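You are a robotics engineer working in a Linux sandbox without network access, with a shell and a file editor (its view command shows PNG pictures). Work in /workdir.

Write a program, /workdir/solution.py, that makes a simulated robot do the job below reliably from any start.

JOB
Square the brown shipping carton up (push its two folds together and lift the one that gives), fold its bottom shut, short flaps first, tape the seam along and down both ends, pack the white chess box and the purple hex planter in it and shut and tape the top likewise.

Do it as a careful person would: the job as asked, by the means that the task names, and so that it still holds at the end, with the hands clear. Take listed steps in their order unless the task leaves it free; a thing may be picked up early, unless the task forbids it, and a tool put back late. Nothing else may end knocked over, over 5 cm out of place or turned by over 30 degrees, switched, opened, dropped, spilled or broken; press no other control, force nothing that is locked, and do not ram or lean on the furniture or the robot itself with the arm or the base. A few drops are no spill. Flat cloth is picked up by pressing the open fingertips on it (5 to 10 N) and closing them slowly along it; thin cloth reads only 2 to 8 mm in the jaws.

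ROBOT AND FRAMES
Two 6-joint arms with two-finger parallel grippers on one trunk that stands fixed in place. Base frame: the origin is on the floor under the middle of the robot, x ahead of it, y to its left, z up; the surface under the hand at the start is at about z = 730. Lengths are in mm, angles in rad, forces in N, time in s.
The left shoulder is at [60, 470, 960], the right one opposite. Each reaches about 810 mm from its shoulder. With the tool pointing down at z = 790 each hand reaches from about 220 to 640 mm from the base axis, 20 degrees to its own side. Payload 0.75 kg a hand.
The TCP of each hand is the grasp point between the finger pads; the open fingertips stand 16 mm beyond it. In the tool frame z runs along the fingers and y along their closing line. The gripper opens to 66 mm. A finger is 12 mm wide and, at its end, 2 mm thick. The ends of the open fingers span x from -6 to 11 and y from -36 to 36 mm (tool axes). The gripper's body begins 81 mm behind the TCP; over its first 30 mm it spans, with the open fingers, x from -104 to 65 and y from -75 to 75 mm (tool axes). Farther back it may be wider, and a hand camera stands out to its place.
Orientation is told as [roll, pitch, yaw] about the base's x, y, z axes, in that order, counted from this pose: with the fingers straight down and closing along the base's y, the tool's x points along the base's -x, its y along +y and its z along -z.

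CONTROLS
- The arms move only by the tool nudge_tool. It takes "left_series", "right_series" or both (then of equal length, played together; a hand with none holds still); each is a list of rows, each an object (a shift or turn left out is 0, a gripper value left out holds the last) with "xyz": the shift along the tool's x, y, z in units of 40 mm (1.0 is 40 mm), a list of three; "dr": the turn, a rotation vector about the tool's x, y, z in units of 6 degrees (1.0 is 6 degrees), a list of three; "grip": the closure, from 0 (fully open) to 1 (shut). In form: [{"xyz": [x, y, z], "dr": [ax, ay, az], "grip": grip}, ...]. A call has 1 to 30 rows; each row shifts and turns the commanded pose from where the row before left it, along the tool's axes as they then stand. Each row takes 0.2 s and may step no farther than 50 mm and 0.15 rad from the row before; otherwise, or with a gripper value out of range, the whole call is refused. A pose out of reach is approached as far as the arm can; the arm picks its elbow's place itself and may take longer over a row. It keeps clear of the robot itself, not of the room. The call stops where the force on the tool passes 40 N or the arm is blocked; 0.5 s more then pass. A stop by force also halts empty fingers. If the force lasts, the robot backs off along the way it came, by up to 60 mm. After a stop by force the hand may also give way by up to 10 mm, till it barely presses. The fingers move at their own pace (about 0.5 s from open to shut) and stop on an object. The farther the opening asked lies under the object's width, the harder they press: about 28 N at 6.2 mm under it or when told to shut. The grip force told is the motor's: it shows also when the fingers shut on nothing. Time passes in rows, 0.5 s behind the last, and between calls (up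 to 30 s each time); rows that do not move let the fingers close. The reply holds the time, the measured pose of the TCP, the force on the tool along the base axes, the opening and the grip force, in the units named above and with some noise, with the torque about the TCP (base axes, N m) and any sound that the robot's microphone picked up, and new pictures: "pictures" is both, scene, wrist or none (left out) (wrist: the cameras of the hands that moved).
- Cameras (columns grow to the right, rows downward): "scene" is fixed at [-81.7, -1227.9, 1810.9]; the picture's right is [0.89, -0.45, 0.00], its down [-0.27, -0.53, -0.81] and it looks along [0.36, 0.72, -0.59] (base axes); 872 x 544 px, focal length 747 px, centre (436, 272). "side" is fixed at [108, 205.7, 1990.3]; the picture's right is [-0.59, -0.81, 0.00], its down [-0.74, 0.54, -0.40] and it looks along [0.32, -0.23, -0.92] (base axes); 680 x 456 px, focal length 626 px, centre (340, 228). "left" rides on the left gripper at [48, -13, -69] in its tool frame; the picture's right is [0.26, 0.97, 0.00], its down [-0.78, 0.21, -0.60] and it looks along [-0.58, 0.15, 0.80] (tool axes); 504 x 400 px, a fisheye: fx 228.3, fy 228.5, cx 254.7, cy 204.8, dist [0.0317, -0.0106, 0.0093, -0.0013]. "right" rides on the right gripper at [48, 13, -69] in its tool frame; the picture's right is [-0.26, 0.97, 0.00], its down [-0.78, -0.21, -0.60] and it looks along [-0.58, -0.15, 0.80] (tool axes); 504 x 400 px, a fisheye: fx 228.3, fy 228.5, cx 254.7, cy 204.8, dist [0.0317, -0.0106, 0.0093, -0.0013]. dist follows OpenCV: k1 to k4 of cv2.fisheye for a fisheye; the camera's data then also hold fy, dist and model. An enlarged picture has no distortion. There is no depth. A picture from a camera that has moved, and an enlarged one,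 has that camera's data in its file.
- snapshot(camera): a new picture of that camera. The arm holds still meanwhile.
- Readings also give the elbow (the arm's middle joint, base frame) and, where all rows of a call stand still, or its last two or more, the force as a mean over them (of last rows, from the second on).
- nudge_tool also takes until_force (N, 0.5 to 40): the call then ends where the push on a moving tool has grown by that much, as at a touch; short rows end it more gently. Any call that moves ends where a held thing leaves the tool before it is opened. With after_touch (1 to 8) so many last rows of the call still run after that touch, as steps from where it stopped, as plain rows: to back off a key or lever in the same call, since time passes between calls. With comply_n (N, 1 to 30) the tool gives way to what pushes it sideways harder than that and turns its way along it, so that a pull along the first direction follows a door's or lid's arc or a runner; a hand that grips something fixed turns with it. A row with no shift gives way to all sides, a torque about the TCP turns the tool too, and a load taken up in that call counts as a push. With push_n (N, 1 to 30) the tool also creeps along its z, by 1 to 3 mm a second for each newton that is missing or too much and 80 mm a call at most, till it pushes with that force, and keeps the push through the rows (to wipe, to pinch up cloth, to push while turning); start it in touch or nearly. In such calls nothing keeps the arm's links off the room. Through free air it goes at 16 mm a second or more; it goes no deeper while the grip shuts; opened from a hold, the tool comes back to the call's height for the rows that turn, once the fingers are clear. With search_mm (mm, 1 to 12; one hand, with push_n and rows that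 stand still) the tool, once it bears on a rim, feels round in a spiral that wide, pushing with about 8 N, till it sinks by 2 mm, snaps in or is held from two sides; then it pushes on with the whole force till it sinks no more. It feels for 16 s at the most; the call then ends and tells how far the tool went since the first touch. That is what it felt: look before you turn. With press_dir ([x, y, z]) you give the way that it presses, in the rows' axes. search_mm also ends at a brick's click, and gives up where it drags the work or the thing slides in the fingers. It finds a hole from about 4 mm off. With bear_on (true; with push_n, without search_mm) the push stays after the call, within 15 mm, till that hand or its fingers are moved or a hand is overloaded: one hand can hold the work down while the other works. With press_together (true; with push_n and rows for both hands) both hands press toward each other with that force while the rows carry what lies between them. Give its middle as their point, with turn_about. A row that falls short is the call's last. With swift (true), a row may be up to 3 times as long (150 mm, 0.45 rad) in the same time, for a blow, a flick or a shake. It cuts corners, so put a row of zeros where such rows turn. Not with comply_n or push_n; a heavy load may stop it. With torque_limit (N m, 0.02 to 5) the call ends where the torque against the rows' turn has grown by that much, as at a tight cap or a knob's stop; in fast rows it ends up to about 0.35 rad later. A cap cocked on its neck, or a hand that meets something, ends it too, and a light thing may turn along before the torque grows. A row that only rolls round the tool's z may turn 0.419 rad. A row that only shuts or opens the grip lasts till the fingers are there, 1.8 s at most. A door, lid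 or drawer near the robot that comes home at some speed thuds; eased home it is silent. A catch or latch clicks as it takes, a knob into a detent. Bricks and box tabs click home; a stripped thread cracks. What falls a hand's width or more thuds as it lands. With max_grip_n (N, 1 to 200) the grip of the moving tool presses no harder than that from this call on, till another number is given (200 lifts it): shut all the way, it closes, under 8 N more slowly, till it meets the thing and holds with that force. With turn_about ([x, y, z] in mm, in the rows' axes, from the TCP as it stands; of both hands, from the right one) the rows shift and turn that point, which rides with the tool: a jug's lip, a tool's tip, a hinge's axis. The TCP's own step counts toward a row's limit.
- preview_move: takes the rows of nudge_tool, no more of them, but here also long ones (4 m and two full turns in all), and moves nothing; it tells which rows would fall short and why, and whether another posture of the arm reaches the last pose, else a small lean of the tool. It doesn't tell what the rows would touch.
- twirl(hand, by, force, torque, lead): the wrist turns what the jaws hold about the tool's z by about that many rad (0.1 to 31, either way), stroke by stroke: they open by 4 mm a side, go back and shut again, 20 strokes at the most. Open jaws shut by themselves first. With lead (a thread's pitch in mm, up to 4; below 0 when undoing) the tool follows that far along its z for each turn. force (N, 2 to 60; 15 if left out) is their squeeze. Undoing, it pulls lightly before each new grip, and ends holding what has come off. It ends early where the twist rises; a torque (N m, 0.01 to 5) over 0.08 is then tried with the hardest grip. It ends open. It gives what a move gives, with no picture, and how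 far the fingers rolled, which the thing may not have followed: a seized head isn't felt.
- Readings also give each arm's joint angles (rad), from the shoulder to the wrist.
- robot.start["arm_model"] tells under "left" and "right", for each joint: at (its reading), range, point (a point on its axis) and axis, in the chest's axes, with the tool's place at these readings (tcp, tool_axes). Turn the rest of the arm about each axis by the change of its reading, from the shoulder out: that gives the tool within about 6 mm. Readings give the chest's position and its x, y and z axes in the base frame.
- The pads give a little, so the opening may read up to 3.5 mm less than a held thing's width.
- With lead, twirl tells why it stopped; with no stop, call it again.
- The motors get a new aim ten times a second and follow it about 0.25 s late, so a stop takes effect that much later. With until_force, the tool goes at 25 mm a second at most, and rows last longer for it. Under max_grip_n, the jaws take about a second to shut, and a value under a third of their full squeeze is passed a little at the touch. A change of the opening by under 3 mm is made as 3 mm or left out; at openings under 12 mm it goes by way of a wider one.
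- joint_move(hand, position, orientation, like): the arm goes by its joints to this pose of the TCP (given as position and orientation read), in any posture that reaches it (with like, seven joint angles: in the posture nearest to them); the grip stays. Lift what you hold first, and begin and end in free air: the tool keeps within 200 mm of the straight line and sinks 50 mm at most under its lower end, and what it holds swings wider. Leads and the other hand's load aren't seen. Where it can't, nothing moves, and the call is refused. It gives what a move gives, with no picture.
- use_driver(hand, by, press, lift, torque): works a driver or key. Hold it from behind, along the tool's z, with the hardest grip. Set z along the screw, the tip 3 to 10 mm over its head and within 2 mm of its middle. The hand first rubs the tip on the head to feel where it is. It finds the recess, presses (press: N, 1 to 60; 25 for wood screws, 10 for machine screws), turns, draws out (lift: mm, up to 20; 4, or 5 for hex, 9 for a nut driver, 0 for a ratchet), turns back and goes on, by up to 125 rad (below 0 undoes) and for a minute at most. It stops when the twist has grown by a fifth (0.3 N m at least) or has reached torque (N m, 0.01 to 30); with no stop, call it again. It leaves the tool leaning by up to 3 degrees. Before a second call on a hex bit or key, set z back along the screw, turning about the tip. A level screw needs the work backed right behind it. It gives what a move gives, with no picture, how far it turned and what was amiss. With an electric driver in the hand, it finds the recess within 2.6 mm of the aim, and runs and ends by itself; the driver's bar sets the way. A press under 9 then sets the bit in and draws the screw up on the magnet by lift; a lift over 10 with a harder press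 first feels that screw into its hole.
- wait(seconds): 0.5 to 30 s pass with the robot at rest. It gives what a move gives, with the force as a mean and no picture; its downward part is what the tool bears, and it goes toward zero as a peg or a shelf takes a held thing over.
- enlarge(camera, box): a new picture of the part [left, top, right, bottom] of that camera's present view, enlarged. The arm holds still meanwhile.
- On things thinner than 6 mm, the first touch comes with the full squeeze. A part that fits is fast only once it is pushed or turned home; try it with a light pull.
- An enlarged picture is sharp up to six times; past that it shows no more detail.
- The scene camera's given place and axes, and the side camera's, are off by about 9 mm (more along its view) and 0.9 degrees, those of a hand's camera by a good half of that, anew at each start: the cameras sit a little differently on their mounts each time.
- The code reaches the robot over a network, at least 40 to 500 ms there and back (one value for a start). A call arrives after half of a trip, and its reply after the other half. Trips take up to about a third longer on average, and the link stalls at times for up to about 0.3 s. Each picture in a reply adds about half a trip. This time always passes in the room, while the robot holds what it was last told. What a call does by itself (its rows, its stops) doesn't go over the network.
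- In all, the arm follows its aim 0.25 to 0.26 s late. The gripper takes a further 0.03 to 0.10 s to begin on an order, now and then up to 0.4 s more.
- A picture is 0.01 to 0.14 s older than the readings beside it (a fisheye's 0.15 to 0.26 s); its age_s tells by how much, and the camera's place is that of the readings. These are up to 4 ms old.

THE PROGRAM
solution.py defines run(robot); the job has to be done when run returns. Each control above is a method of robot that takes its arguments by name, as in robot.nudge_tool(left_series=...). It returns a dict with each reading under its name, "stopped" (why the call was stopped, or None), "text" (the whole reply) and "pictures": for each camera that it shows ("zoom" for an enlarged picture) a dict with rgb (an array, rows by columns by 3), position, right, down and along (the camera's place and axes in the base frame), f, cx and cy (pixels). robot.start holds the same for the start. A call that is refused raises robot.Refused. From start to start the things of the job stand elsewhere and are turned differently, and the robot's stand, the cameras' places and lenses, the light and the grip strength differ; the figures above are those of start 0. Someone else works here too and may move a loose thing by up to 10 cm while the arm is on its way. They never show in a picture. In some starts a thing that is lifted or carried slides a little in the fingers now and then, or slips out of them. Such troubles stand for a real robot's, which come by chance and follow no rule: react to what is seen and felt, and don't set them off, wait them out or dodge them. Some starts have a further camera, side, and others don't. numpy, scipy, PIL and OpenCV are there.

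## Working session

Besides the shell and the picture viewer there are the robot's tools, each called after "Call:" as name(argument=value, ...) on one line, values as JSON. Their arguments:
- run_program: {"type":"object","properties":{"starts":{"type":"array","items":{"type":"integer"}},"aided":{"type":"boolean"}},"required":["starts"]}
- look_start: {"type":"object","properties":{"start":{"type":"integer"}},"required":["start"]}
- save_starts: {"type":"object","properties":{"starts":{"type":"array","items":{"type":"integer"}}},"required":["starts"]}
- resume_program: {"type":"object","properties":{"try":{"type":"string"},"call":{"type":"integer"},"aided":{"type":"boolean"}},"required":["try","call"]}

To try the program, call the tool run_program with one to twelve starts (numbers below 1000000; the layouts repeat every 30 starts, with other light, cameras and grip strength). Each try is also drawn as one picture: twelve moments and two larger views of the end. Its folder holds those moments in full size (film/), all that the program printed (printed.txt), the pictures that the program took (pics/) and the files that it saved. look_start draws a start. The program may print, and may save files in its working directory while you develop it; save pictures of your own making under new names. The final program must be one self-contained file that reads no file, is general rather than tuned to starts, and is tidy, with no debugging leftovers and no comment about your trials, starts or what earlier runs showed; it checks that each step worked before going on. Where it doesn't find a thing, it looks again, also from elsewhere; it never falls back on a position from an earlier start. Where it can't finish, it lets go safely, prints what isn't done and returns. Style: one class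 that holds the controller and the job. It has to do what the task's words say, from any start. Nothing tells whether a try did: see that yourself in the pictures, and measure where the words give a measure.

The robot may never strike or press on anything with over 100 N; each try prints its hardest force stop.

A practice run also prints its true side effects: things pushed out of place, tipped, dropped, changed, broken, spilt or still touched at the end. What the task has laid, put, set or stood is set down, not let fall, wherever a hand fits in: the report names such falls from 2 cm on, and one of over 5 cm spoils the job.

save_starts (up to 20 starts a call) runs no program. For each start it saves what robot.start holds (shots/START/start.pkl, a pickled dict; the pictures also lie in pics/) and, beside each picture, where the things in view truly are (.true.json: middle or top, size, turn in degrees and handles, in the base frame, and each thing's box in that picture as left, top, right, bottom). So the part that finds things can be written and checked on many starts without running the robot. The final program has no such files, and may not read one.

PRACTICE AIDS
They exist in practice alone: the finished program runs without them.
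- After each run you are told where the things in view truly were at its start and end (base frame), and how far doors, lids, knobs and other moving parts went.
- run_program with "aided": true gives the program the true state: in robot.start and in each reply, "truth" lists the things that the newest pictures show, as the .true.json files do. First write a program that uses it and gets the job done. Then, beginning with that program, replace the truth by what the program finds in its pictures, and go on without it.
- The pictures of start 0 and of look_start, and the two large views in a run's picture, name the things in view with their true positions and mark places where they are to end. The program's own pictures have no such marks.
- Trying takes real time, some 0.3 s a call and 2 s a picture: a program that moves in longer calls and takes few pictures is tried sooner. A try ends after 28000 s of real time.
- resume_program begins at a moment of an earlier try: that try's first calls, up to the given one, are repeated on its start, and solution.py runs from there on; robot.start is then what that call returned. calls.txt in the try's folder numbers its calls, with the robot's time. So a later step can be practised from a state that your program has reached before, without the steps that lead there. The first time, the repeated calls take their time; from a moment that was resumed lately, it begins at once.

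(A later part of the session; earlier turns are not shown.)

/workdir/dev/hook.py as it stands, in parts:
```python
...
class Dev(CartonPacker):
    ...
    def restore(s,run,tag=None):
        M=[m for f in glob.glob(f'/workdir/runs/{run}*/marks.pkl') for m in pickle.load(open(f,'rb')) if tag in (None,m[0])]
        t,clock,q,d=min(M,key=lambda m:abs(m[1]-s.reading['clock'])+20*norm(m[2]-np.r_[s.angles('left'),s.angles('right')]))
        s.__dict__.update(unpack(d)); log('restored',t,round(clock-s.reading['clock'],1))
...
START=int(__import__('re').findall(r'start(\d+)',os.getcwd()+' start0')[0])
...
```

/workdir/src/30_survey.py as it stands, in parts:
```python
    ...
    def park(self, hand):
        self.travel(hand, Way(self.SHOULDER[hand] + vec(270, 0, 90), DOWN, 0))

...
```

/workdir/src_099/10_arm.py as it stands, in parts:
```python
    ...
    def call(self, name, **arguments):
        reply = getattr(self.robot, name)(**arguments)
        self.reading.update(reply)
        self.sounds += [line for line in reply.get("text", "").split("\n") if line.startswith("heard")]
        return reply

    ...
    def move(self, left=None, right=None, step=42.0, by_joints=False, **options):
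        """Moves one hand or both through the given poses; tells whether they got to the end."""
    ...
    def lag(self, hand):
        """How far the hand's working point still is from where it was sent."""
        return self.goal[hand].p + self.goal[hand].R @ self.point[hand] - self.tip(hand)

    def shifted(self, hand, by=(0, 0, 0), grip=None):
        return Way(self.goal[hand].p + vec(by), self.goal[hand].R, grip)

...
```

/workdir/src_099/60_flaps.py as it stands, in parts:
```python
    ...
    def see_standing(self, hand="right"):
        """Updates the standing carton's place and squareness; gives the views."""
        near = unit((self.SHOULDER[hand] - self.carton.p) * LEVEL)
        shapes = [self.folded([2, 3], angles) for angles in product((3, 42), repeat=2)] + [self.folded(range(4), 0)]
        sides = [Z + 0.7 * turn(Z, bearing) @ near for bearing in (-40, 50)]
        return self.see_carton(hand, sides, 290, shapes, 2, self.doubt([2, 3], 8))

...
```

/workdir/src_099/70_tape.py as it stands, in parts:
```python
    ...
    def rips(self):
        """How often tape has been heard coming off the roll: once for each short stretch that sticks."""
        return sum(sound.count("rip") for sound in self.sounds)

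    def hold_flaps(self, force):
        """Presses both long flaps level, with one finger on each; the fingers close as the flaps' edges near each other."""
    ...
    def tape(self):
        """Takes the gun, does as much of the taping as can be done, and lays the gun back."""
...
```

```bash
cd /workdir && cat src/70_tape.py && cat src/90_job.py
```

```text
    # ------------------------------------------------------------------ the tape

    END = LENGTH / 2 + PLY
    # The stretches of the tape: the roller's station for each piece that sticks, its last, the gun's pitch, and its force.
    STRETCHES = ((-END - vec(48, 33, 16), -END - 15, -55, 2.6), ((17.5 * np.arange(12) - 102).clip(-98), 95, 10, 6.5),
                 (END + vec(10, 30, 47), END + 52, 62, 2.6))
    # For each pass over a stretch: how far ahead of its stations and how far beside the seam the roller aims.
    PASSES = ((0, 0), (-3, 0), (2, 7), (0, -7))

    OPEN = vec(490, -570, TABLE)
    NOSE, STOP = vec(112, -26.4, 0), 55  # the gun swivels in the fingers till its handle meets the hand, at this tilt

    def rearing(self, place, grip, angles):
        """The hand's poses while it holds the gun's handle up by these angles and the nose stays where it lies."""
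        way, nose = self.holding(place, grip), place.p + place.R @ self.NOSE
        return [Way(nose + turn(place.R[:, 1], angle) @ (way.p - nose), way.R) for angle in angles]

    def gun_grips(self):
        return [(3 * abs(skew) + 1.5 * (40 - tilt), Way(vec(-78, -26.4, 27), turn(Z, skew) @ turn(Y, -tilt) @ DOWN @ turn(Z, 180)))
                for skew in range(-12, 13, 2) for tilt in range(8, 41, 4)]

    def lifting(self, place, grip):
        """The hand's poses from the gun lying in a place to its nose hanging clear of the table."""
        ways = self.rearing(place, grip, np.linspace(0, self.STOP + 4 - np.degrees(np.arcsin(grip.R[0, 2])), 4))
        return ways + [Way(ways[-1].p + Z * 60, ways[-1].R)]

    def take_gun(self):
        """Lifts the gun in a light grip, so that its handle swivels up against the hand, and then holds it fast."""
        for _ in range(4):
            self.find("tape gun", "right")
            grip, (*rising, above) = self.take("tape gun", "right", self.gun_grips(),
                                               lambda place, grip: [(0, self.lifting(place, grip))])
            self.gun_home = self.gun_home or self.places["tape gun"]
            self.in_hand(grip)
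            self.move(right=rising, step=8)
            self.grip("right", 1)
            self.move(right=above, step=15)
            self.see_gun()
            if self.gun_sits():
                return
            self.put_gun()
        raise Unfinished("the tape gun doesn't sit in the hand")

    def gun_sits(self):
        return self.gun.p[2] < 35 and 38 < self.swivel < self.STOP + 4

    def put_gun(self):
        """Lays the gun down, nose first, where it was found."""
        plans = [(cost, self.lifting(self.gun_home, grip)[::-1]) for cost, grip in self.gun_grips()]
        above, *sinking, down = self.choose("right", plans, ("tape gun", "table", "back of the table"))
        self.travel("right", above, 25)
        self.move(right=[*sinking, Way(down.p - Z * 3, down.R)], step=8)
        self.note("tape gun", *self.gun_home[:2])
        self.let_go("right")

    def right_gun(self):
        """Lets an overturned gun hang from its handle's end, and lays it down on its plate near its place."""
        end = vec(-168, -26.4, 28)
        grips = [(abs(tilt) + 3 * abs(skew) + side / 6, Way(end, turn(Z, skew) @ turn(Y, tilt) @ turn(Z, side)))
                 for side in (0, 180) for skew in range(-12, 13, 4) for tilt in range(-30, 41, 10)]

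        def hoisting(place, grip):
            way = self.holding(place, grip)
            inward = (self.SHOULDER["right"] + X * 380 - way.p) * LEVEL
            for share in (0.3, 0.6, 0.9):
                yield 20 * share, [Way(way.p + Z * 170, way.R), Way(way.p + Z * 330 + inward * share, way.R)]

        grip, ways = self.take("tape gun", "right", grips, hoisting)
        self.move(right=ways, step=15)
        self.probe("hanging")
        spot, side, plans = vec(540, self.gun_home.p[1] - 20, TABLE), turn(Z, 180 * (grip.R[1, 1] < 0)), []
        for yaw, tilt in product(range(-40, 11, 10), range(30, 81, 10)):
            arc = [way.p for way in self.rearing(Way(spot, turn(Z, yaw)), Way(end, DOWN), range(75, -1, -15))]
            plans.append((abs(tilt - 50) + abs(yaw + 10),
                          [Way(p, turn(Z, yaw) @ turn(Y, -lean) @ DOWN @ side)
                           for p, lean in zip([arc[0] + Z * 65] * 2 + arc, (tilt - 30, *np.linspace(tilt, 15, 7)))]))
        first, *ways = self.choose("right", plans)
        self.move(right=first, by_joints=True, step=20)
        self.probe("over")
        self.move(right=ways, step=12)
        self.probe("laid")
        self.note("tape gun", spot, turn(Z, heading(ways[-1].R[:, 2])))
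        self.let_go("right")

    def fetch_gun(self):
        """Carries the fallen gun into the open, its nose away from the robot; one on its edge is tipped toward its plate."""
        R = self.places["tape gun"].R
        nose, on_edge = unit(R[:, 0] * LEVEL), abs(R[2, 2]) < 0.5
        point, line, width = ((vec(-92, -26.4, 28), R[:, 1], None) if not on_edge else
                              (vec(-168, -26.4, 28), R[:, 2], 28) if R[2, 0] < -0.4 else (Z * 27 + R[2] * 38, R[:, 2], 52))
        grips = [(abs(tilt - 20) + 3 * abs(skew) + 4 * abs(lean),
                  Way(point, R.T @ turn(Z, skew) @ turn(nose, lean) @ frame(nose * sin(tilt) - Z * cos(tilt), side * line)))
                 for side in (1, -1) for tilt in range(-40, 41, 10)
                 for skew, lean in ((0, 0), (-6, 0), (6, 0), (0, -12), (0, 12), (0, -24), (0, 24))]
        tipped = turn(np.cross(R[:, 2], Z), 45) @ R if on_edge else R
        ends = {yaw: self.lying("tape gun", self.OPEN + toward(yaw) * 35, turn(Z, yaw - heading(nose)) @ tipped)
                for yaw in range(-180, 180, 30)}

        def carrying(place, grip):
            inward = X * min(600 - self.holding(place, grip).p[0], 0)
            for yaw, end in ends.items():
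                yield abs(yaw) / 2, [self.holding(Way(at.p + by, at.R), grip)
                                     for at, by in ((place, Z * 150 + inward), (end, Z * 150), (end, 0))]

        grip, (lifted, above, down) = self.take("tape gun", "right", grips, carrying, width)
        self.grip("right", 1)
        self.move(right=lifted, step=12)
        self.probe("hanging")
        self.travel("right", above, 25)
        self.move(right=down, step=10)
        self.probe("laid")
        self.note("tape gun", *self.lying("tape gun", self.OPEN, down.R @ grip.R.T)[:2])
        self.let_go("right")

    def restore_gun(self):
        """Sees that the gun lies in its place, and brings it back there if it has slipped out of the hand."""
        handy = True
        for _ in range(12):
            try:
                self.find("tape gun", "right")
                p, R = self.places["tape gun"][:2]
                if norm(p - self.gun_home.p) < 30 and norm(twist(R.T @ self.gun_home.R)) < 0.3:
                    self.gun_fallen = False
                    return
                crowded = self.corners("tape gun", p, R)[:, 0].min() < 270 or norm((p - self.carton.p)[:2]) < 330
                if crowded or abs(R[2, 2]) < 0.5 or not handy:
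                    handy = True
                    self.fetch_gun()
                elif R[2, 2] < 0:
                    self.right_gun()
                else:
                    self.take_gun()
                    self.put_gun()
            except (Unfinished, Slipped) as trouble:
                handy = isinstance(trouble, Slipped)
                self.put_back("right")
        raise Unfinished("the tape gun can't be laid back")

    def in_hand(self, grip, free=True):
        """Notes how the gun lies in the right hand; while it hangs free, the hand's tilt is to follow its swivel."""
        self.gun = grip
        self.bear("tape gun", "right", grip)
        self.point["right"], self.load["right"] = (self.ROLLER - grip.p) @ grip.R, ((Z * 29 - grip.p) @ grip.R, 1)
        if free:
            self.swivel = np.degrees(np.arctan2(grip.R[0, 2], -grip.R[2, 2]))

    def see_gun(self, free=True):
        turns = ((0, 0), (-12, 0), (12, 0), (0, 7), (0, -7))[:5 if free else 1]
        self.in_hand(self.see_held("tape gun", "right", self.look("right"), self.gun, (6, 1.5, 4, 4, 10, 5), turns)
                     or self.gun, free)

    def track_carton(self):
        """Follows the carton, which sways sideways on its flaps, by the camera of the hand that holds it."""
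        found = self.fit_carton([self.look("left")], self.carton, place=(2.5, 15, 1.5, 0.8), reaches=(40, 32, 24, 16, 10, 6, 4))
        self.note_carton(found.carton if found.share > 0.55 and found.count > 25 else self.carton)

    def on_seam(self, s):
        """The point of the seam that lies s from its middle, and the way outward; past the ends, s runs down the walls."""
        middle, along, _ = self.rim()
        down = max(abs(s) - self.END, 0)
        return middle + along * np.clip(s, -self.END, self.END) + Z * (self.PLY - down), along * np.sign(s) if down else Z

    def station(self, s, pitch, force=0, gap=0, aside=0):
        """The right hand's pose with the roller on the seam; pitch is how far the gun's nose points back along it."""
        (point, out), (_, along, across) = self.on_seam(s), self.rim()
        for reachable in np.minimum(pitch, (62, 58, 54, 50)):
            nose, back = -Z * cos(reachable) - along * sin(reachable), Z * sin(reachable) - along * cos(reachable)
            R = frame(across * cos(self.swivel) + nose * sin(self.swivel), -back)
            way = Way(point + across * aside + out * (self.ROLLER_RADIUS + gap) - R @ self.point["right"], R, None, -out * force)
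            if self.margin("right", [way]) > 0.1:
                break
        return way

    def hover(self, *stations):
        """Takes the roller through stations (s, pitch, gap) that lie off the card."""
        self.trim["right"] = np.zeros(3)
        self.move(right=[self.station(s, pitch, 0, gap) for s, pitch, gap in stations], step=12)

    def touch_down(self, s, pitch, force, aside):
        """Presses the roller on a station; gives the force that is felt just before the touch."""
        self.see_gun()
        self.track_carton()
        self.move(right=self.station(s, pitch, 0, 20, aside), step=12)
        self.settle("right")
        self.move(right=self.station(s, pitch, 0, 12, aside), step=5)
        self.settle("right", axes=self.rim()[2][None])
        self.sounds, idle = [], self.felt("right")
        self.move(right=self.station(s, pitch, 0, -4, aside), step=5)
        self.trim["right"] += self.rim()[2] * force * (abs(s) < self.END)
        self.roller("touch")
        self.roll(s, pitch, force, aside, idle)
        if norm(np.cross(self.lag("right"), self.on_seam(s)[1])) > 4:
            self.roll(s, pitch, force, aside, idle)
        self.sounds = ["rip"][:self.rips()]
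        return idle

    def roll(self, s, pitch, force, aside, idle):
        """Rolls on to a station, and corrects track and force from there on; tells whether the roller is on the card."""
        way = self.station(s, pitch, force, -4, aside)
        if not self.move(right=way, step=5):
            return False
        self.see_gun(free=False)
        inward, lag = unit(way.push), self.lag("right")
        amend = lag - inward * (lag @ inward)
        if abs(s) > self.END:
            slopes = self.leverage("right", self.true_angles("right"), self.point["right"]) @ inward
            amend += inward * 700 * (self.STIFFNESS @ slopes ** 2) * (force - (self.felt("right") - idle) @ inward)
        self.trim["right"] = np.clip(self.trim["right"] + 0.6 * amend, -25, 25)
        self.roller(f"{s:.0f}")
        return lag @ inward > -10 and norm(lag) < 20

    def rips(self):
        """How often tape has been heard coming off the roll: once for each short stretch that sticks."""
        return sum(sound.count("rip") for sound in self.sounds)

    def hold_flaps(self, force):
        """Presses both long flaps level, with one finger on each; the fingers close as the flaps' edges near each other."""
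        middle, along, across = self.rim()
        edges = -sum(hinge[1] * self.FLAP * sin(angle)
                     for hinge, angle in zip(self.hinges(self.carton)[2:], self.carton.flaps[self.upper_end(), 2:])) / 2
        path = ((78, 0, 0), (62, 0, 0), (40, 0.03, 0.3), (32, 0.27, 0.5), (22, 0.44, 0.7), (11, 0.54, 0.85), (3, 0.56, 1))
        above, near, *pressing = self.choose("left", [
            (0, [self.at_tip(middle + along * 50 + edges * (1 - share) + Z * height, R, closure, -Z * force * share)
                 for height, closure, share in path])
            for R in (frame(-along * sin(37) - Z * cos(37), side * across) for side in (1, -1)) if R[2, 0] < 0])
        self.travel("left", above)
        self.move(left=near, step=15)
        self.settle("left", 1.5)
        self.move(left=pressing, step=6)
        self.probe("held")
        self.beside = False
        self.note_carton(self.folded([2, 3], 88))
        if self.gapes(self.see_standing()) or self.lag("left")[2] < -8:
            raise Unfinished("the long flaps don't go down")

    def hold_side(self, force):
        """Presses on the carton beside the seam, out of the gun's way, and a little inward lest it sway out."""
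        if not self.beside:
            middle, along, across = self.rim()
            spot, ahead = middle + along * 65 + across * 55 + Z * self.PLY, -0.46 * along - 0.89 * across
            above, near, touching = self.choose("left", [
                (0, [self.at_tip(spot + Z * height, frame(ahead * sin(58) - Z * cos(58), side * np.cross(Z, ahead)), 1, 0 * Z)
                     for height in (60, 18, -1)]) for side in (1, -1)])
            self.move(left=[self.shifted("left", by) for by in (Z * 10, Z * 50 + along * 50)], step=15)
            self.travel("left", above)
            self.move(left=near, step=15)
            self.settle("left")
            self.move(left=touching, step=8)
            self.beside = True
        way = self.goal["left"]
        more = force - (0 if way.push is None else norm(way.push))
        self.move(left=Way(way.p - self.rim()[2] * 0.8 * more, way.R, 1, -Z * force), step=8)
        self.track_carton()

    def cut(self, s):
        """Tips the gun's blade into the tape till that snaps."""
        for pitch in (50, 42, 36, 30, 24):
            if not any("snap" in sound for sound in self.sounds):
                self.move(right=self.station(s, pitch, 2.5), step=8)
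        self.hover((s, 35, 25))

    def lay(self, stations, limit, pitch, force):
        """Rolls over a stretch, pressing harder and creeping on where no tape is heard; the left hand makes way in time."""
        for ahead, aside in self.PASSES:
            self.hover((stations[0] + ahead, pitch, 22))
            idle = self.touch_down(stations[0] + ahead, pitch, force, aside)
            for count, s in enumerate(stations + ahead, 1):
                if s > -5 and not self.beside:
                    self.hold_side(8)
                for harder, creep in ((1, 0), (1, 3), (1.2, 5), (1.4, 7), (1.6, 8)):
                    rolling = self.roll(min(s + creep, limit), pitch, force * harder, aside, idle)
                    if self.rips() >= count or not rolling:
                        break
                    if creep == 3:
                        self.track_carton()
                if not rolling or self.rips() < count - 1:
                    break
            if self.rips() >= len(stations):
                return self.cut(s) if s > self.END else self.hover((s, pitch, 22))
            self.hover((s, pitch, 22))

    def run_tape(self):
        """Tapes up one end, along the seam and down the other end."""
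        first, seam, last = self.STRETCHES
        _, along, across = self.rim()
        near = [(pitch, self.station(-125, pitch, 0, gap)) for pitch, gap in ((-45, 70), (-45, 50), (-30, 60), (-20, 60))]
        self.travel("right", self.choose("right", [
            (pitch - lean, [Way(way.p + Z * 10 - across * 3.4 * lean, turn(along, lean) @ way.R)])
            for pitch, way in near for lean in (35, 25, 15, 0)])[0], 25)
        self.see_gun()
        if not self.gun_sits():
            return
        self.hover((-125, -45, 45))
        self.lay(*first)
        self.hover((-109, -45, 22), (-108, -25, 22))
        self.lay(*seam)
        if self.beside:
            self.hold_side(11)
            self.hover((90, 10, 22), (108, 40, 22), (109, 50, 22))
            self.lay(*last)
            self.hover((109, 35, 40), (100, 25, 70))

    def tape(self):
        """Takes the gun, does as much of the taping as can be done, and lays the gun back."""
        self.take_gun()
        self.mark("gun")
        try:
            self.run_tape()
        except Unfinished:
            log("TAPE", traceback.format_exc()[-90:])
            with suppress(Unfinished):
                self.move(right=self.shifted("right", -self.goal["right"].R[:, 2] * 40), step=12)
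        self.put_gun()

    def is_taped(self):
        """Whether the hands' cameras see the tape's colour, against the card beside it, all along the seam and its ends."""
        middle, along, across = self.rim()
        views = []
        for hand, end in zip(HANDS, (along, -along)):
            views += [self.peek(hand, middle + end * 70 - Z * 15, Z + end * lean, 240) for lean in (0.3, 1.2)]
            self.park(hand)
        self.note_carton(self.fit_carton(views, self.carton, reaches=(36, 24, 16, 10, 6, 4, 3)).carton)
        shown = []
        for s in (*(-self.END - vec(45, 29, 13)), *(17.5 * np.arange(12) - 96.25), *(self.END + vec(13, 29, 45))):
            point, out = self.on_seam(s)
            points, best = point + across * vec(-8, 0, 8, -48, 48)[:, None], -1.0
            for view in views:
                pixels, weights = self.sighting(view, points)
                if weights.all() and unit(self.camera(view.hand, view.q)[0] - point) @ out > 0.3:
                    orange = self.pick(view.colour, pixels) @ vec(1, 0, -1)
                    best = max(best, orange[:3].mean() - orange[3:].max())
            shown.append(best)
        log("   tape", np.round(shown, 1))
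        return min(shown) > 0.15

    def shut_and_tape(self, force):
        self.fold_flaps()
        self.place_carton(5.5, 30)
        self.fold_flaps()
        self.mark("folded")
        self.park("right")
        self.see_standing("left")
        try:
            self.hold_flaps(force)
            self.tape()
        finally:
            self.move(left=[self.shifted("left", Z * z) for z in (10, 80)], step=20)

    def seal(self):
        """Shuts and tapes the end of the carton that is up."""
        for force in (17, 20, 22, 22, 22, 24, 24):
            try:
                self.shut_and_tape(force)
            except (Unfinished, Slipped):
                log("AGAIN", traceback.format_exc()[-100:])
                self.put_back("right")
            taped = self.is_taped()
            if taped:
                self.note_carton(self.folded([0, 1, 2, 3], 90))
            else:
                views = self.see_standing()
                self.measure_flaps(views, (2, 3, 2) if self.gapes(views) else ())
            if self.gun_home:
                self.restore_gun()
            if taped:
                return
            self.see_standing()
        raise Unfinished("the tape doesn't hold the flaps shut")

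    # ------------------------------------------------------------------ the job

    def lay_out(self):
        self.clear_table()
        self.travel("left", Way(vec(400, 150, 920), DOWN))
        self.see_flat()
        self.arrange_flat()

    def withdraw(self):
        """Sets down what the hands still hold, and takes them away from the work."""
        for hand in ("right", "left"):
            with suppress(Unfinished, Slipped, self.robot.Refused):
                self.put_back(hand)
                self.let_go(hand)
            with suppress(Unfinished, Slipped, self.robot.Refused):
                self.park(hand)

    def run(self):
        steps = (("finding the things", self.take_stock), ("laying the flat out", self.lay_out),
                 ("squaring the carton", self.square), ("standing it up", self.stand_up),
                 ("shutting and taping its bottom", self.seal), ("turning it over", self.flip),
                 ("packing it", self.pack_things), ("turning it to the gun", self.present_top),
                 ("shutting and taping its top", self.seal))
        for index, (name, step) in enumerate(steps):
            if index < self.first: continue
            try:
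                step()
            except (Unfinished, Slipped, self.robot.Refused) as trouble:
                log(traceback.format_exc()[-500:], getattr(self, "lastfit", ""))
                print(f"Not done: {', '.join(name for name, _ in steps[index:])} ({trouble}).")
                return self.withdraw()
            self.mark(f"step{index}")
        for hand in HANDS:
            self.park(hand)
        print("The carton is packed, shut and taped.")
```

Call:
resume_program(try="098_start47", call=586, aided=true)

```text
start 47: the program ran to its end; ended at 935 s after 43 calls; force stops 1, the hardest at 40 N; side effects: order carton back top is still touched; order carton front top is still touched; picture: runs/102_start47/film.png
truly, at the start (base frame, mm): white chess box middle [508.0, 19.0, 749.0], turned -64.0 degrees; brown shipping carton inside top [409.0, -140.0, 803.0], turned -136.0 degrees; purple hex planter middle [421.0, 165.0, 751.0], turned 65.0 degrees; brown shipping carton back top flap middle [400.0, -332.0, 741.0], turned to 0.0 degrees (shut 90.0, open 0.0); brown shipping carton right top flap middle [373.0, -353.0, 734.0], turned to -0.0 degrees (shut 90.0, open 0.0); brown shipping carton back wall middle [340.0, -270.0, 741.0], turned to 178.0 degrees (shut 90.0, open 0.0); brown shipping carton front top flap middle [500.0, -234.0, 732.0], turned to 0.0 degrees (shut 90.0, open 0.0); brown shipping carton right wall middle [315.0, -295.0, 734.0], turned to 2.0 degrees (shut 90.0, open 0.0); brown shipping carton left top flap middle [523.0, -206.0, 738.0], turned to 0.0 degrees (shut 90.0, open 0.0); brown shipping carton left wall middle [465.0, -147.0, 738.0], turned to 2.0 degrees (shut 90.0, open 0.0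); brown shipping carton left bottom flap middle [407.0, -89.0, 738.0], turned to 0.0 degrees (shut 90.0, open 0.0); brown shipping carton back bottom flap middle [280.0, -208.0, 741.0], turned to 0.0 degrees (shut 90.0, open 0.0); brown shipping carton right bottom flap middle [257.0, -236.0, 734.0], turned to -0.0 degrees (shut 90.0, open 0.0); brown shipping carton front bottom flap middle [379.0, -110.0, 732.0], turned to 0.0 degrees (shut 90.0, open 0.0); blue tape gun middle [652.0, -583.0, 759.0], turned 7.0 degrees; carton leaflet middle [824.0, -250.0, 863.0], turned -90.0 degrees
truly, at the end (base frame, mm): brown shipping carton middle [401.0, -90.0, 782.0], turned -44.0 degrees; white chess box middle [362.0, -139.0, 753.0], turned 47.0 degrees; brown shipping carton inside top [350.0, -141.0, 738.0], turned -44.0 degrees; purple hex planter middle [373.0, -119.0, 793.0], turned -162.0 degrees; brown shipping carton left top flap middle [303.0, -92.0, 827.0], turned to 93.5 degrees (shut 90.0, open 0.0); brown shipping carton front top flap middle [376.0, -115.0, 833.0], turned to 90.4 degrees (shut 90.0, open 0.0); brown shipping carton back top flap middle [330.0, -171.0, 833.0], turned to 89.8 degrees (shut 90.0, open 0.0); brown shipping carton left wall middle [276.0, -69.0, 782.0], turned to 87.2 degrees (shut 90.0, open 0.0); brown shipping carton left bottom flap middle [303.0, -92.0, 737.0], turned to 92.2 degrees (shut 90.0, open 0.0); brown shipping carton back wall middle [305.0, -197.0, 782.0], turned to 92.8 degrees (shut 90.0, open 0.0); brown shipping carton right top flap middle [403.0, -194.0, 827.0], turned to 93.7 degrees (shut 90.0, open 0.0); brown shipping carton front bottom flap middle [376.0, -115.0, 732.0], turned to 90.0 degrees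 (shut 90.0, open 0.0); brown shipping carton back bottom flap middle [330.0, -171.0, 732.0], turned to 90.3 degrees (shut 90.0, open 0.0); brown shipping carton right bottom flap middle [403.0, -194.0, 737.0], turned to 92.5 degrees (shut 90.0, open 0.0); brown shipping carton right wall middle [429.0, -218.0, 782.0], turned to 87.2 degrees (shut 90.0, open 0.0)
truly, parts that move: brown shipping carton back top flap turns from 90 (shut) to 0 (open) degrees: 0 at the start, -2.9 to 90.4 on the way, 89.8 at the end; brown shipping carton right top flap turns from 90 (shut) to 0 (open) degrees: -0 at the start, -0 to 172 on the way, 93.7 at the end; brown shipping carton back wall turns from 90 (shut) to 0 (open) degrees: 178 at the start, 45 to 178 on the way, 92.8 at the end; brown shipping carton front top flap turns from 90 (shut) to 0 (open) degrees: 0 at the start, -5 to 90.4 on the way, 90.4 at the end; brown shipping carton right wall turns from 90 (shut) to 0 (open) degrees: 2 at the start, 2 to 135 on the way, 87.2 at the end; brown shipping carton left top flap turns from 90 (shut) to 0 (open) degrees: 0 at the start, 0 to 172 on the way, 93.5 at the end; brown shipping carton left wall turns from 90 (shut) to 0 (open) degrees: 2 at the start, 2 to 135 on the way, 87.2 at the end; brown shipping carton left bottom flap turns from 90 (shut) to 0 (open) degrees: 0 at the start, 0 to 172 on the way, 92.2 at the end
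```

```bash
cd /workdir && tools/s 102 47 '.' 40; cat tools/s; cat dev/hook.py | head -150
```

```text
# 102_start47
restored folded -0.1
  carton 0.97/320 at(352,-145,782) az-44 w87 (90,90,90,90)(88,88,44,45) err(-1,0,0) 0.4 true w87 B[92 94 90 90] T[94 94 45 45]
rest [93.5, 93.7, 45.3, 45.1] w 87.2 lag (2,2,-3) F (0,0,0)
[600 913.0] held w87 B[92 93 90 90] T[94 94 90 90] c(353,-145,782) |l p(309,-106,853) lag(3,0,-1) w30 |r p(326,-471,1050) lag(4,1,0) w66
   shades []
9 [93.5, 93.7, 90.4, 89.7] w 87.2 lag (3,0,-1) F (-1,1,-2)
11 [93.5, 93.7, 90.4, 89.7] w 87.2 lag (2,1,-2) F (-1,2,-4)
13 [93.5, 93.7, 90.4, 89.6] w 87.2 lag (2,1,-2) F (-1,3,-4)
15 [93.5, 93.7, 90.4, 89.4] w 87.2 lag (2,0,-2) F (-2,4,-3)
17 [93.5, 93.7, 90.4, 89.4] w 87.2 lag (2,-1,-2) F (-1,2,-5)
20 [93.5, 93.7, 90.4, 89.3] w 87.2 lag (3,0,-2) F (-1,2,-7)
17 [93.5, 93.7, 90.4, 89.3] w 87.2 lag (3,-1,-2) F (-1,1,-4)
13 [93.5, 93.7, 90.4, 89.4] w 87.2 lag (3,0,-2) F (0,0,-3)
11 [93.5, 93.7, 90.4, 89.6] w 87.2 lag (3,0,-2) F (0,0,-3)
9 [93.5, 93.7, 90.4, 89.8] w 87.2 lag (2,-1,-2) F (1,-1,-3)
[628 935.3] end (real 46)
#!/bin/bash
# one start's log, without routine lines: s RUN START [from-regex] [n]
cd /workdir; tools/lg ${1}_start$2/ 2>&1 | awk -v m="${3:-.}" '$0~m{on=1} on' | sed 's/ u([-0-9,]*) v([-0-9,]*)//; s/ B\[[-0?]* [-0?]* [-0?]* [-0?]*\]//; s/ T\[[-0-2?]* [-0-2?]* [-0-2?]* [-0-2?]*\]//; s/([-0-2]*,[-0-2]*,[-0-2]*,[-0-2]*)//g; s/ ax-*[0-9]*//' | cut -c1-170 | head -${4:-1000}

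# ---- development only
import sys, os, json, pickle, time, copy, glob, traceback
sys.path.insert(0,'/workdir/dev')
import lib as L
from lib import I, log, A
np.set_printoptions(precision=2, suppress=True, linewidth=200)
def pack(o):
    if isinstance(o,tuple) and hasattr(o,'_fields'): return ('#'+type(o).__name__,[pack(x) for x in o])
    if isinstance(o,dict): return {k:pack(v) for k,v in o.items()}
    if isinstance(o,list): return [pack(x) for x in o]
    return copy.deepcopy(o)
def unpack(o):
    if isinstance(o,tuple) and len(o)==2 and isinstance(o[0],str) and o[0][0]=='#': return globals()[o[0][1:]](*map(unpack,o[1]))
    if isinstance(o,dict): return {k:unpack(v) for k,v in o.items()}
    if isinstance(o,list): return [unpack(x) for x in o]
    return o
class Dev(CartonPacker):
    SKIP=('last','robot','reading','truth','fresh','n','states','t0','tag')
    def __init__(s,robot):
        s.truth={}; s.fresh={}; s.n=0; s.states=[]; s.t0=time.time(); s.absorb(robot.start); s.tag=''
        CartonPacker.__init__(s,robot)
    def restore(s,run,tag=None):
        M=[m for f in glob.glob(f'/workdir/runs/{run}*/marks.pkl') for m in pickle.load(open(f,'rb')) if tag in (None,m[0])]
        t,clock,q,d=min(M,key=lambda m:abs(m[1]-s.reading['clock'])+20*norm(m[2]-np.r_[s.angles('left'),s.angles('right')]))
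        s.__dict__.update(unpack(d)); log('restored',t,round(clock-s.reading['clock'],1))
    def mark(s,tag):
        s.states.append((tag,s.reading['clock'],np.r_[s.angles('left'),s.angles('right')],pack({k:v for k,v in s.__dict__.items() if k not in s.SKIP})))
        pickle.dump(s.states,open('marks.pkl','wb')); log(f"[{s.n} t={s.reading['clock']:.1f}] ==== {tag} (real {time.time()-s.t0:.0f})")
    def absorb(s,r):
        if r.get('truth'):
            s.fresh={L.short(t['name']):t for t in r['truth']}; s.truth.update(s.fresh)
    def call(s,name,**k):
        s.n+=1; r=CartonPacker.call(s,name,**k); s.absorb(r)
        for l in r.get('text','').split('\n'):
            if (l.startswith('heard') and 'rip' not in l) or 'out of reach' in l or 'fell short' in l: log('   ',l[:150],f"t={s.reading['clock']:.1f}")
        if r.get('stopped'): log(f"    STOP t={s.reading['clock']:.1f}",r['stopped'][:110])
        if r.get('pictures'):
            with open('shots.txt','a') as f: print(json.dumps({'n':s.n,'clock':s.reading['clock'],'cams':list(r['pictures']),'pose':{h:[s.reading[h+k] for k in ('_position','_orientation','_width')] for h in HANDS},'q':{h:s.angles(h) for h in HANDS},'errors':s.errors,'truth':r.get('truth')},default=lambda a:np.asarray(a).tolist()),file=f)
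        return r
    def box(s): return L.true_box(s.fresh)[:4]
    def theta(s): return L.true_box(s.fresh)[4]
    folds=L.Ctl.angles
    def st(s,tag='',hands=HANDS):
        out=f"[{s.n} t={s.reading['clock']:.1f}] {tag}"
        for h in hands: out+=f" |{h[0]} p{I(s.pose(h)[0])} lag{I(s.lag(h))} w{s.width(h):.0f}"
        log(out)
    def bs(s,tag,hands=HANDS):
        c,u,v,w=s.box(); s.st(f"{tag} {s.folds()} c{I(c)} u{I(u*100)} v{I(v*100)}",hands)
    FULL={'chess box':'white chess box','planter':'purple hex planter','tape gun':'blue tape gun'}
    off=np.zeros(3); first=0
    def locate(s,name,views,near=None,known=False):
        ok=CartonPacker.locate(s,name,views,near,known); t=s.truth.get(s.FULL[name]); out=f'  locate {name[:5]} {ok}'
        if ok and t:
            P=s.places[name]; p=vec(t['centre'])+(turn(Z,t['yaw'])@vec(35.5,8.5,0) if name=='tape gun' else 0)
            out+=f" at{I(P.p[:2])} err{I((P.p-p-s.off)[:2])} {wrap(heading(P.R[:,0])-t['yaw']+30*(name=='planter'),60 if name=='planter' else 180):.0f}"
        if name=='tape gun' and s.gun_fallen and t and s.last:
            f=s.last; ce=f.p+f.R@vec(-35.5,-8.5,29)-s.off; out=f"  locate fallen {ok} {f.share:.2f}/{f.count} at{I(f.p)} miss{I(vec(norm(ce-t['centre']),norm(ce+f.R@vec(-93.3,-18.4,0)-t['handles'][0]),np.degrees(np.arccos(f.R[2,2]))-t.get('tilt',0)))}"
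        log(out); return ok
    def fit_carton(s,views,guess,*a,**k):
        f=CartonPacker.fit_carton(s,views,guess,*a,**k); K=f.carton; out=f"  carton {f.share:.2f}/{f.count} at{I(K.p)} az{heading(K.R[:,0]):.0f} w{K.angle:.0f} {I(K.flaps[0])}{I(K.flaps[1])}"
        if s.fresh:
            p,u,v,w=s.box(); out+=f" err{I(K.p-p-s.off)} {wrap(heading(K.R[:,0])-heading(u)):.1f} true {s.folds()}"+(f" tilt{np.degrees(np.arccos(np.abs(vec(u[2],v[2],w[2])).max())):.0f}" if np.abs(vec(u[2],v[2],w[2])).max()<.999 else '')
        s.fits=getattr(s,'fits',0)+1; s.lastfit=out; return f
    def note_carton(s,K):
        CartonPacker.note_carton(s,K)
        if getattr(s,'fits',0): log(s.lastfit+(f' ({s.fits} fits)' if s.fits>1 else '')); s.fits=0
    def probe(s,tag,hand='right'):
        s.call('snapshot',camera='scene'); s.bs(tag)
    def take_stock(s):
        CartonPacker.take_stock(s); s.off=(s.carton.p-L.true_box(s.truth)[0])*LEVEL; log('offset',s.off)
START=int(__import__('re').findall(r'start(\d+)',os.getcwd()+' start0')[0])
def run(robot):
    s=Dev(robot)
    try: test(s)
    except Exception: log(''.join(l for l in traceback.format_exc().splitlines(1) if '~~' not in l and '^^' not in l)[-330:],getattr(s,'lastfit',''))
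    log(f"[{s.n} t={s.reading['clock']:.1f}] end (real {time.time()-s.t0:.0f})")
from scipy.optimize import least_squares
def gun_true(s):
    g=s.truth['blue tape gun']; G0=s.pose('right')[1]@s.gun.R.T; d=A(g['handles'][0])-A(g['centre'])
    def f(w):
        G=spin(w)@G0
        return np.r_[G@A(-93.3,-18.4,0)-d,(np.degrees(np.arccos(G[2,2]))-g['tilt'])*1.5,w*3]
    G=spin(least_squares(f,np.zeros(3)).x)@G0
    return A(g['centre'])+s.off+G@(A(35.5,8.5,-29)+s.ROLLER),G
def roller(s,tag=''):
    r,G=gun_true(s); p,u,v,w=L.true_box(s.truth)[:4]; _,e,n=s.rim(); e=unit(u*LEVEL)*np.sign(u@e); n=np.cross(e,Z); F=np.array([e,n,Z]); top=p+s.off+Z*54.3
    rips=s.rips()
    log(f"{tag} rol{I(F@(r-top))} err{I(F@(s.tip('right')-r))} lag{I(F@s.lag('right'))} tr{I(F@s.trim['right'])}{' F%.1f'%(e@s.felt('right')) if abs(e@(r-top))>112 else ''} g{np.degrees(np.arctan2(-G[:,0]@e,-G[2,0])):.0f} ax{G[2,2]*57:.0f} c{I(F[:2]@(top-s.rim()[0]))} {s.folds()[4:].split(' T')[0] if s.upper_end()==0 else s.folds()[s.folds().find('T'):]} t{np.degrees(np.arcsin(s.gun.R[0,2])):.0f} R{rips}{'' if 'blue tape gun' in s.fresh else '?'}")
Dev.roller=roller
def see_gun(s,free=True):
    CartonPacker.see_gun(s,free); f=s.last
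    if not free and f.share>.55: return f
    r,G=gun_true(s); e=np.degrees(twist((s.pose('right')[1]@s.gun.R.T).T@G))
    log(f"  gun {f.share:.2f}/{f.count} p{I(s.gun.p)} tilt{np.degrees(np.arcsin(s.gun.R[0,2])):.0f} err{I((s.tip('right')-r)@G)} rot{I(e)} lag{I(s.lag('right'))}"); return f
Dev.see_gun=see_gun

def give(s,h='right'): return (1000*(s.joints(h,*s.aim[h])-s.angles(h)-s.sag(h,s.true_angles(h)))).round(0)
def zoom(s,cam,p,size):
    P=s.call('snapshot',camera=cam)['pictures'][cam]; d=np.array([P[k] for k in ('right','down','along')])@(vec(p)-P['position']); u=vec(P['cx'],P['cy'])+P['f']*d[:2]/d[2]; r=P['f']*size/d[2]
    s.call('enlarge',camera=cam,box=[int(a) for a in (u[0]-r,u[1]-r*.75,u[0]+r,u[1]+r*.75)])
Dev.zoom=zoom

def item(s,name,tag=''):
    s.call('snapshot',camera='scene'); t=s.truth[s.FULL[name]]; p,u,v,w=L.true_box(s.truth)[:4]; _,e,n=s.rim(); e=unit(u*LEVEL)*np.sign(u@e); n=np.cross(e,Z); F=np.array([e,n,Z]); o=p*LEVEL+Z*730
    log(f"[{s.n} t={s.reading['clock']:.1f}] {tag} {name[:5]}{I(F@(A(t['centre'])-o))} yaw{wrap(t['yaw']-heading(e),180):.0f} tilt{t.get('tilt',0):.0f}{'' if s.FULL[name] in s.fresh else '?'} tcp{I(F@(s.pose('left')[0]-o-s.off))} lag{I(F@s.lag('left'))} w{s.width('left'):.0f} c{I(F[:2]@(p+s.off-s.carton.p))} {s.folds()}")
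Dev.item=item
```

```bash
cd /workdir && cat > tests/t.py <<'EOF'
def fine(s,tag):
    s.call('snapshot',camera='scene'); T=s.truth
    log(tag,[T[k+' top']['now'] for k in ('left','right','front','back')],'lag',I(s.lag('left')),'R',s.rips())
def test(c):
    c.restore('098_start%d'%START,'folded')
    c.park('right'); c.see_standing('left'); c.sounds=[]
    c.roller=lambda tag='': fine(c,tag)
    c.hold_flaps(17); fine(c,'held')
    c.move(left=c.goal['left']._replace(push=-Z*10),step=6); fine(c,'eased')
    c.tape(); fine(c,'taped')
    c.move(left=[c.shifted("left", Z * z) for z in (10, 80)], step=20); fine(c,'free')
EOF
tools/build tests/t.py
```

```text
2210 solution.py
```

Call:
resume_program(try="098_start47", call=586, aided=true)

```text
start 47: the program ran to its end; ended at 954 s after 41 calls; force stops 0; side effects: order carton back top is still touched; order carton front top is still touched; order gun is still touched; picture: runs/103_start47/film.png
truly, at the start (base frame, mm): white chess box middle [508.0, 19.0, 749.0], turned -64.0 degrees; brown shipping carton inside top [409.0, -140.0, 803.0], turned -136.0 degrees; purple hex planter middle [421.0, 165.0, 751.0], turned 65.0 degrees; brown shipping carton back top flap middle [400.0, -332.0, 741.0], turned to 0.0 degrees (shut 90.0, open 0.0); brown shipping carton right top flap middle [373.0, -353.0, 734.0], turned to -0.0 degrees (shut 90.0, open 0.0); brown shipping carton back wall middle [340.0, -270.0, 741.0], turned to 178.0 degrees (shut 90.0, open 0.0); brown shipping carton front top flap middle [500.0, -234.0, 732.0], turned to 0.0 degrees (shut 90.0, open 0.0); brown shipping carton right wall middle [315.0, -295.0, 734.0], turned to 2.0 degrees (shut 90.0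, open 0.0); brown shipping carton left top flap middle [523.0, -206.0, 738.0], turned to 0.0 degrees (shut 90.0, open 0.0); brown shipping carton left wall middle [465.0, -147.0, 738.0], turned to 2.0 degrees (shut 90.0, open 0.0); brown shipping carton left bottom flap middle [407.0, -89.0, 738.0], turned to 0.0 degrees (shut 90.0, open 0.0); brown shipping carton back bottom flap middle [280.0, -208.0, 741.0], turned to 0.0 degrees (shut 90.0, open 0.0); brown shipping carton right bottom flap middle [257.0, -236.0, 734.0], turned to -0.0 degrees (shut 90.0, open 0.0); brown shipping carton front bottom flap middle [379.0, -110.0, 732.0], turned to 0.0 degrees (shut 90.0, open 0.0); blue tape gun middle [652.0, -583.0, 759.0], turned 7.0 degrees; carton leaflet middle [824.0, -250.0, 863.0], turned -90.0 degrees
truly, at the end (base frame, mm): brown shipping carton middle [402.0, -92.0, 782.0], turned -45.0 degrees; white chess box middle [363.0, -141.0, 753.0], turned 46.0 degrees; brown shipping carton inside top [351.0, -143.0, 738.0], turned -45.0 degrees; purple hex planter middle [374.0, -121.0, 793.0], turned -162.0 degrees; brown shipping carton left top flap middle [304.0, -94.0, 827.0], turned to 93.5 degrees (shut 90.0, open 0.0); brown shipping carton front top flap middle [377.0, -117.0, 833.0], turned to 90.4 degrees (shut 90.0, open 0.0); blue tape gun middle [674.0, -573.0, 859.0], turned 10.0 degrees; brown shipping carton back top flap middle [330.0, -173.0, 833.0], turned to 90.0 degrees (shut 90.0, open 0.0); brown shipping carton left wall middle [278.0, -70.0, 782.0], turned to 87.3 degrees (shut 90.0, open 0.0); brown shipping carton back wall middle [305.0, -198.0, 782.0], turned to 92.7 degrees (shut 90.0, open 0.0); brown shipping carton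 right top flap middle [403.0, -197.0, 827.0], turned to 93.6 degrees (shut 90.0, open 0.0); brown shipping carton front bottom flap middle [377.0, -117.0, 732.0], turned to 90.0 degrees (shut 90.0, open 0.0); brown shipping carton back bottom flap middle [330.0, -173.0, 732.0], turned to 90.3 degrees (shut 90.0, open 0.0); brown shipping carton right bottom flap middle [403.0, -197.0, 737.0], turned to 92.5 degrees (shut 90.0, open 0.0); brown shipping carton right wall middle [429.0, -221.0, 782.0], turned to 87.3 degrees (shut 90.0, open 0.0); carton leaflet middle [824.0, -250.0, 863.0], turned -90.0 degrees
truly, parts that move: brown shipping carton back top flap turns from 90 (shut) to 0 (open) degrees: 0 at the start, 0 to 90 on the way, 90 at the end; brown shipping carton right top flap turns from 90 (shut) to 0 (open) degrees: -0 at the start, -0 to 93.7 on the way, 93.6 at the end; brown shipping carton back wall turns from 90 (shut) to 0 (open) degrees: 178 at the start, 92.7 to 178 on the way, 92.7 at the end; brown shipping carton front top flap turns from 90 (shut) to 0 (open) degrees: 0 at the start, 0 to 90.5 on the way, 90.4 at the end; brown shipping carton right wall turns from 90 (shut) to 0 (open) degrees: 2 at the start, 2 to 87.3 on the way, 87.3 at the end; brown shipping carton left top flap turns from 90 (shut) to 0 (open) degrees: 0 at the start, 0 to 93.5 on the way, 93.5 at the end; brown shipping carton left wall turns from 90 (shut) to 0 (open) degrees: 2 at the start, 2 to 87.3 on the way, 87.3 at the end; brown shipping carton left bottom flap turns from 90 (shut) to 0 (open) degrees: 0 at the start, 0 to 92.2 on the way, 92.2 at the end
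```

```bash
cd /workdir && tools/s 103 47 '.' 40; ls runs/103_start47; grep -n "truly, at the end" -r runs/100_start6*/ -l | head -2; ls runs/100_start60
```

```text
# 103_start47
restored folded -0.1
  carton 0.97/328 at(351,-146,782) az-44 w87 (90,90,90,90)(88,88,44,45) err(-2,0,0) 0.5 true w87 B[92 94 90 90] T[94 94 45 45]
[599 912.9] held w87 B[92 93 90 90] T[94 94 90 90] c(353,-143,782) |l p(306,-103,853) lag(5,-3,-3) w30 |r p(326,-471,1050) lag(4,1,0) w66
  carton 0.99/212 at(353,-144,783) az-45 w88 (90,90,90,90)(88,88,88,88) err(1,1,1) 0.3 true w87 B[? 92 90 90] T[94 94 90 90]
   shades [-0.05 -0.  ]
held [93.5, 93.7, 90.5, 89.6] lag (5,-3,-2) R 0
eased [93.5, 93.7, 90.4, 89.9] lag (5,-2,-2) R 0
  locate tape  True at(696,-571) err(2,2) 1
  locate tape  True at(696,-571) err(1,1) -0
  gun 0.75/64 p(-84,-27,22) tilt51 err(3,2,0) rot(0,0,-1) lag(9,-5,19)
   c.tape(); fine(c,'taped')
  File "solution.py", line 1833, in tape
    self.mark("gun")
  File "solution.py", line 2121, in mark
    pickle.dump(s.states,open('marks.pkl','wb')); log(f"[{s.n} t={s.reading['clock']:.1f}] ==== {tag} (real {time.time()-s.t0:.0f})")
AttributeError: Can't get local object 'test.<locals>.<lambda>'
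   carton 0.99/212 at(353,-144,783) az-45 w88 (90,90,90,90)(88,88,88,88) err(1,1,1) 0.3 true w87 B[? 92 90 90] T[94 94 90 90]
[626 954.0] end (real 75)
calls.txt
film
film.png
log.txt
marks.pkl
pics
printed.txt
shots.txt
solution.py
calls.txt
film
film.png
pics
printed.txt
solution.py
```

```bash
cd /workdir && sed -i "s/c.roller=lambda tag='': fine(c,tag)/Dev.roller=lambda s,tag='': fine(s,tag)/" tests/t.py && tools/build tests/t.py
```

```text
2210 solution.py
```

Call:
resume_program(try="098_start47", call=586, aided=true)

```text
start 47: the program ran to its end; ended at 1102 s after 190 calls; force stops 0; side effects: none; picture: runs/104_start47/film.png
truly, at the start (base frame, mm): white chess box middle [508.0, 19.0, 749.0], turned -64.0 degrees; brown shipping carton inside top [409.0, -140.0, 803.0], turned -136.0 degrees; purple hex planter middle [421.0, 165.0, 751.0], turned 65.0 degrees; brown shipping carton back top flap middle [400.0, -332.0, 741.0], turned to 0.0 degrees (shut 90.0, open 0.0); brown shipping carton right top flap middle [373.0, -353.0, 734.0], turned to -0.0 degrees (shut 90.0, open 0.0); brown shipping carton back wall middle [340.0, -270.0, 741.0], turned to 178.0 degrees (shut 90.0, open 0.0); brown shipping carton front top flap middle [500.0, -234.0, 732.0], turned to 0.0 degrees (shut 90.0, open 0.0); brown shipping carton right wall middle [315.0, -295.0, 734.0], turned to 2.0 degrees (shut 90.0, open 0.0); brown shipping carton left top flap middle [523.0, -206.0, 738.0], turned to 0.0 degrees (shut 90.0, open 0.0); brown shipping carton left wall middle [465.0, -147.0, 738.0], turned to 2.0 degrees (shut 90.0, open 0.0); brown shipping carton left bottom flap middle [407.0, -89.0, 738.0], turned to 0.0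 degrees (shut 90.0, open 0.0); brown shipping carton back bottom flap middle [280.0, -208.0, 741.0], turned to 0.0 degrees (shut 90.0, open 0.0); brown shipping carton right bottom flap middle [257.0, -236.0, 734.0], turned to -0.0 degrees (shut 90.0, open 0.0); brown shipping carton front bottom flap middle [379.0, -110.0, 732.0], turned to 0.0 degrees (shut 90.0, open 0.0); blue tape gun middle [652.0, -583.0, 759.0], turned 7.0 degrees; carton leaflet middle [824.0, -250.0, 863.0], turned -90.0 degrees
truly, at the end (base frame, mm): brown shipping carton middle [402.0, -94.0, 782.0], turned -45.0 degrees; white chess box middle [363.0, -143.0, 753.0], turned 46.0 degrees; brown shipping carton inside top [352.0, -145.0, 738.0], turned -45.0 degrees; purple hex planter middle [374.0, -122.0, 793.0], turned -162.0 degrees; brown shipping carton left top flap middle [304.0, -96.0, 823.0], turned to 100.0 degrees (shut 90.0, open 0.0); brown shipping carton front top flap middle [377.0, -119.0, 833.0], turned to 90.6 degrees (shut 90.0, open 0.0); blue tape gun middle [658.0, -583.0, 759.0], turned 6.0 degrees; brown shipping carton back top flap middle [331.0, -175.0, 833.0], turned to 90.2 degrees (shut 90.0, open 0.0); brown shipping carton left wall middle [278.0, -72.0, 782.0], turned to 87.4 degrees (shut 90.0, open 0.0); brown shipping carton right top flap middle [404.0, -198.0, 827.0], turned to 93.6 degrees (shut 90.0, open 0.0); brown shipping carton back wall middle [306.0, -200.0, 782.0], turned to 92.6 degrees (shut 90.0, open 0.0); brown shipping carton front bottom flap middle [377.0, -119.0, 732.0], turned to 90.0 degrees (shut 90.0, open 0.0); brown shipping carton back bottom flap middle [331.0, -175.0, 732.0], turned to 90.0 degrees (shut 90.0, open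 0.0); brown shipping carton right wall middle [430.0, -222.0, 782.0], turned to 87.4 degrees (shut 90.0, open 0.0); brown shipping carton right bottom flap middle [404.0, -198.0, 737.0], turned to 92.5 degrees (shut 90.0, open 0.0); carton leaflet middle [824.0, -250.0, 863.0], turned -90.0 degrees
truly, parts that move: brown shipping carton back top flap turns from 90 (shut) to 0 (open) degrees: 0 at the start, 0 to 90.4 on the way, 90.2 at the end; brown shipping carton right top flap turns from 90 (shut) to 0 (open) degrees: -0 at the start, -0 to 93.7 on the way, 93.6 at the end; brown shipping carton back wall turns from 90 (shut) to 0 (open) degrees: 178 at the start, 92.6 to 178 on the way, 92.6 at the end; brown shipping carton front top flap turns from 90 (shut) to 0 (open) degrees: 0 at the start, 0 to 90.7 on the way, 90.6 at the end; brown shipping carton right wall turns from 90 (shut) to 0 (open) degrees: 2 at the start, 2 to 87.4 on the way, 87.4 at the end; brown shipping carton left top flap turns from 90 (shut) to 0 (open) degrees: 0 at the start, 0 to 102.6 on the way, 100 at the end; brown shipping carton left wall turns from 90 (shut) to 0 (open) degrees: 2 at the start, 2 to 87.4 on the way, 87.4 at the end; brown shipping carton left bottom flap turns from 90 (shut) to 0 (open) degrees: 0 at the start, 0 to 92.2 on the way, 92.2 at the end
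```

```bash
cd /workdir && tools/s 104 47 '.' 80 | grep -v "carton\|gun\|locate" | cut -c1-90
```

```text
# 104_start47
restored folded -0.1
[596 910.6] held w87 B[92 93 90 90] T[94 94 90 90] c(353,-144,782) |l p(308,-101,853) lag(
   shades [-0.06 -0.01]
held [97.2, 93.7, 90.6, 89.7] lag (4,-5,-2) R 0
eased [97.2, 93.7, 90.5, 90.1] lag (2,-4,-2) R 0
touch [97.2, 93.6, 90.5, 90.0] lag (2,-3,-2) R 1
-157 [97.2, 93.6, 90.5, 90.0] lag (2,-3,-2) R 1
-157 [97.2, 93.6, 90.5, 90.0] lag (2,-3,-2) R 1
-142 [97.2, 93.6, 90.5, 90.0] lag (2,-3,-2) R 2
-125 [97.2, 93.6, 90.5, 90.0] lag (2,-3,-2) R 3
touch [97.2, 93.6, 90.6, 90.2] lag (2,-2,-3) R 0
-98 [102.0, 93.6, 90.7, 90.4] lag (2,-3,-1) R 1
-98 [102.5, 93.6, 90.7, 90.4] lag (2,-3,-1) R 1
-84 [102.5, 93.6, 90.7, 90.4] lag (2,-3,-1) R 2
-67 [102.6, 93.6, 90.7, 90.4] lag (2,-3,-1) R 3
-50 [102.6, 93.6, 90.7, 90.4] lag (2,-3,-1) R 4
-32 [102.6, 93.6, 90.7, 90.4] lag (2,-3,-1) R 5
-14 [102.6, 93.6, 90.7, 90.4] lag (2,-3,-1) R 6
3 [102.4, 93.6, 90.7, 90.3] lag (0,0,-3) R 7
20 [102.4, 93.6, 90.7, 90.3] lag (0,0,-3) R 8
38 [102.4, 93.6, 90.7, 90.3] lag (1,1,-3) R 9
56 [102.2, 93.6, 90.7, 90.3] lag (1,0,-3) R 10
73 [102.1, 93.6, 90.7, 90.3] lag (1,0,-3) R 11
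90 [102.1, 93.6, 90.7, 90.3] lag (0,1,-4) R 12
touch [101.5, 93.6, 90.7, 90.3] lag (-1,-1,-3) R 0
119 [101.5, 93.6, 90.7, 90.3] lag (-1,-1,-3) R 1
119 [101.4, 93.6, 90.7, 90.3] lag (0,0,-3) R 1
119 [101.3, 93.6, 90.6, 90.3] lag (0,0,-3) R 1
139 [101.2, 93.6, 90.6, 90.3] lag (0,0,-3) R 2
156 [101.1, 93.6, 90.6, 90.3] lag (0,0,-3) R 3
    heard: snap t=1079.9
taped [100.5, 93.6, 90.6, 90.2] lag (0,-1,-3) R 4
free [100.0, 93.6, 90.6, 90.2] lag (5,4,2) R 4
[775 1102.2] end (real 334)
```

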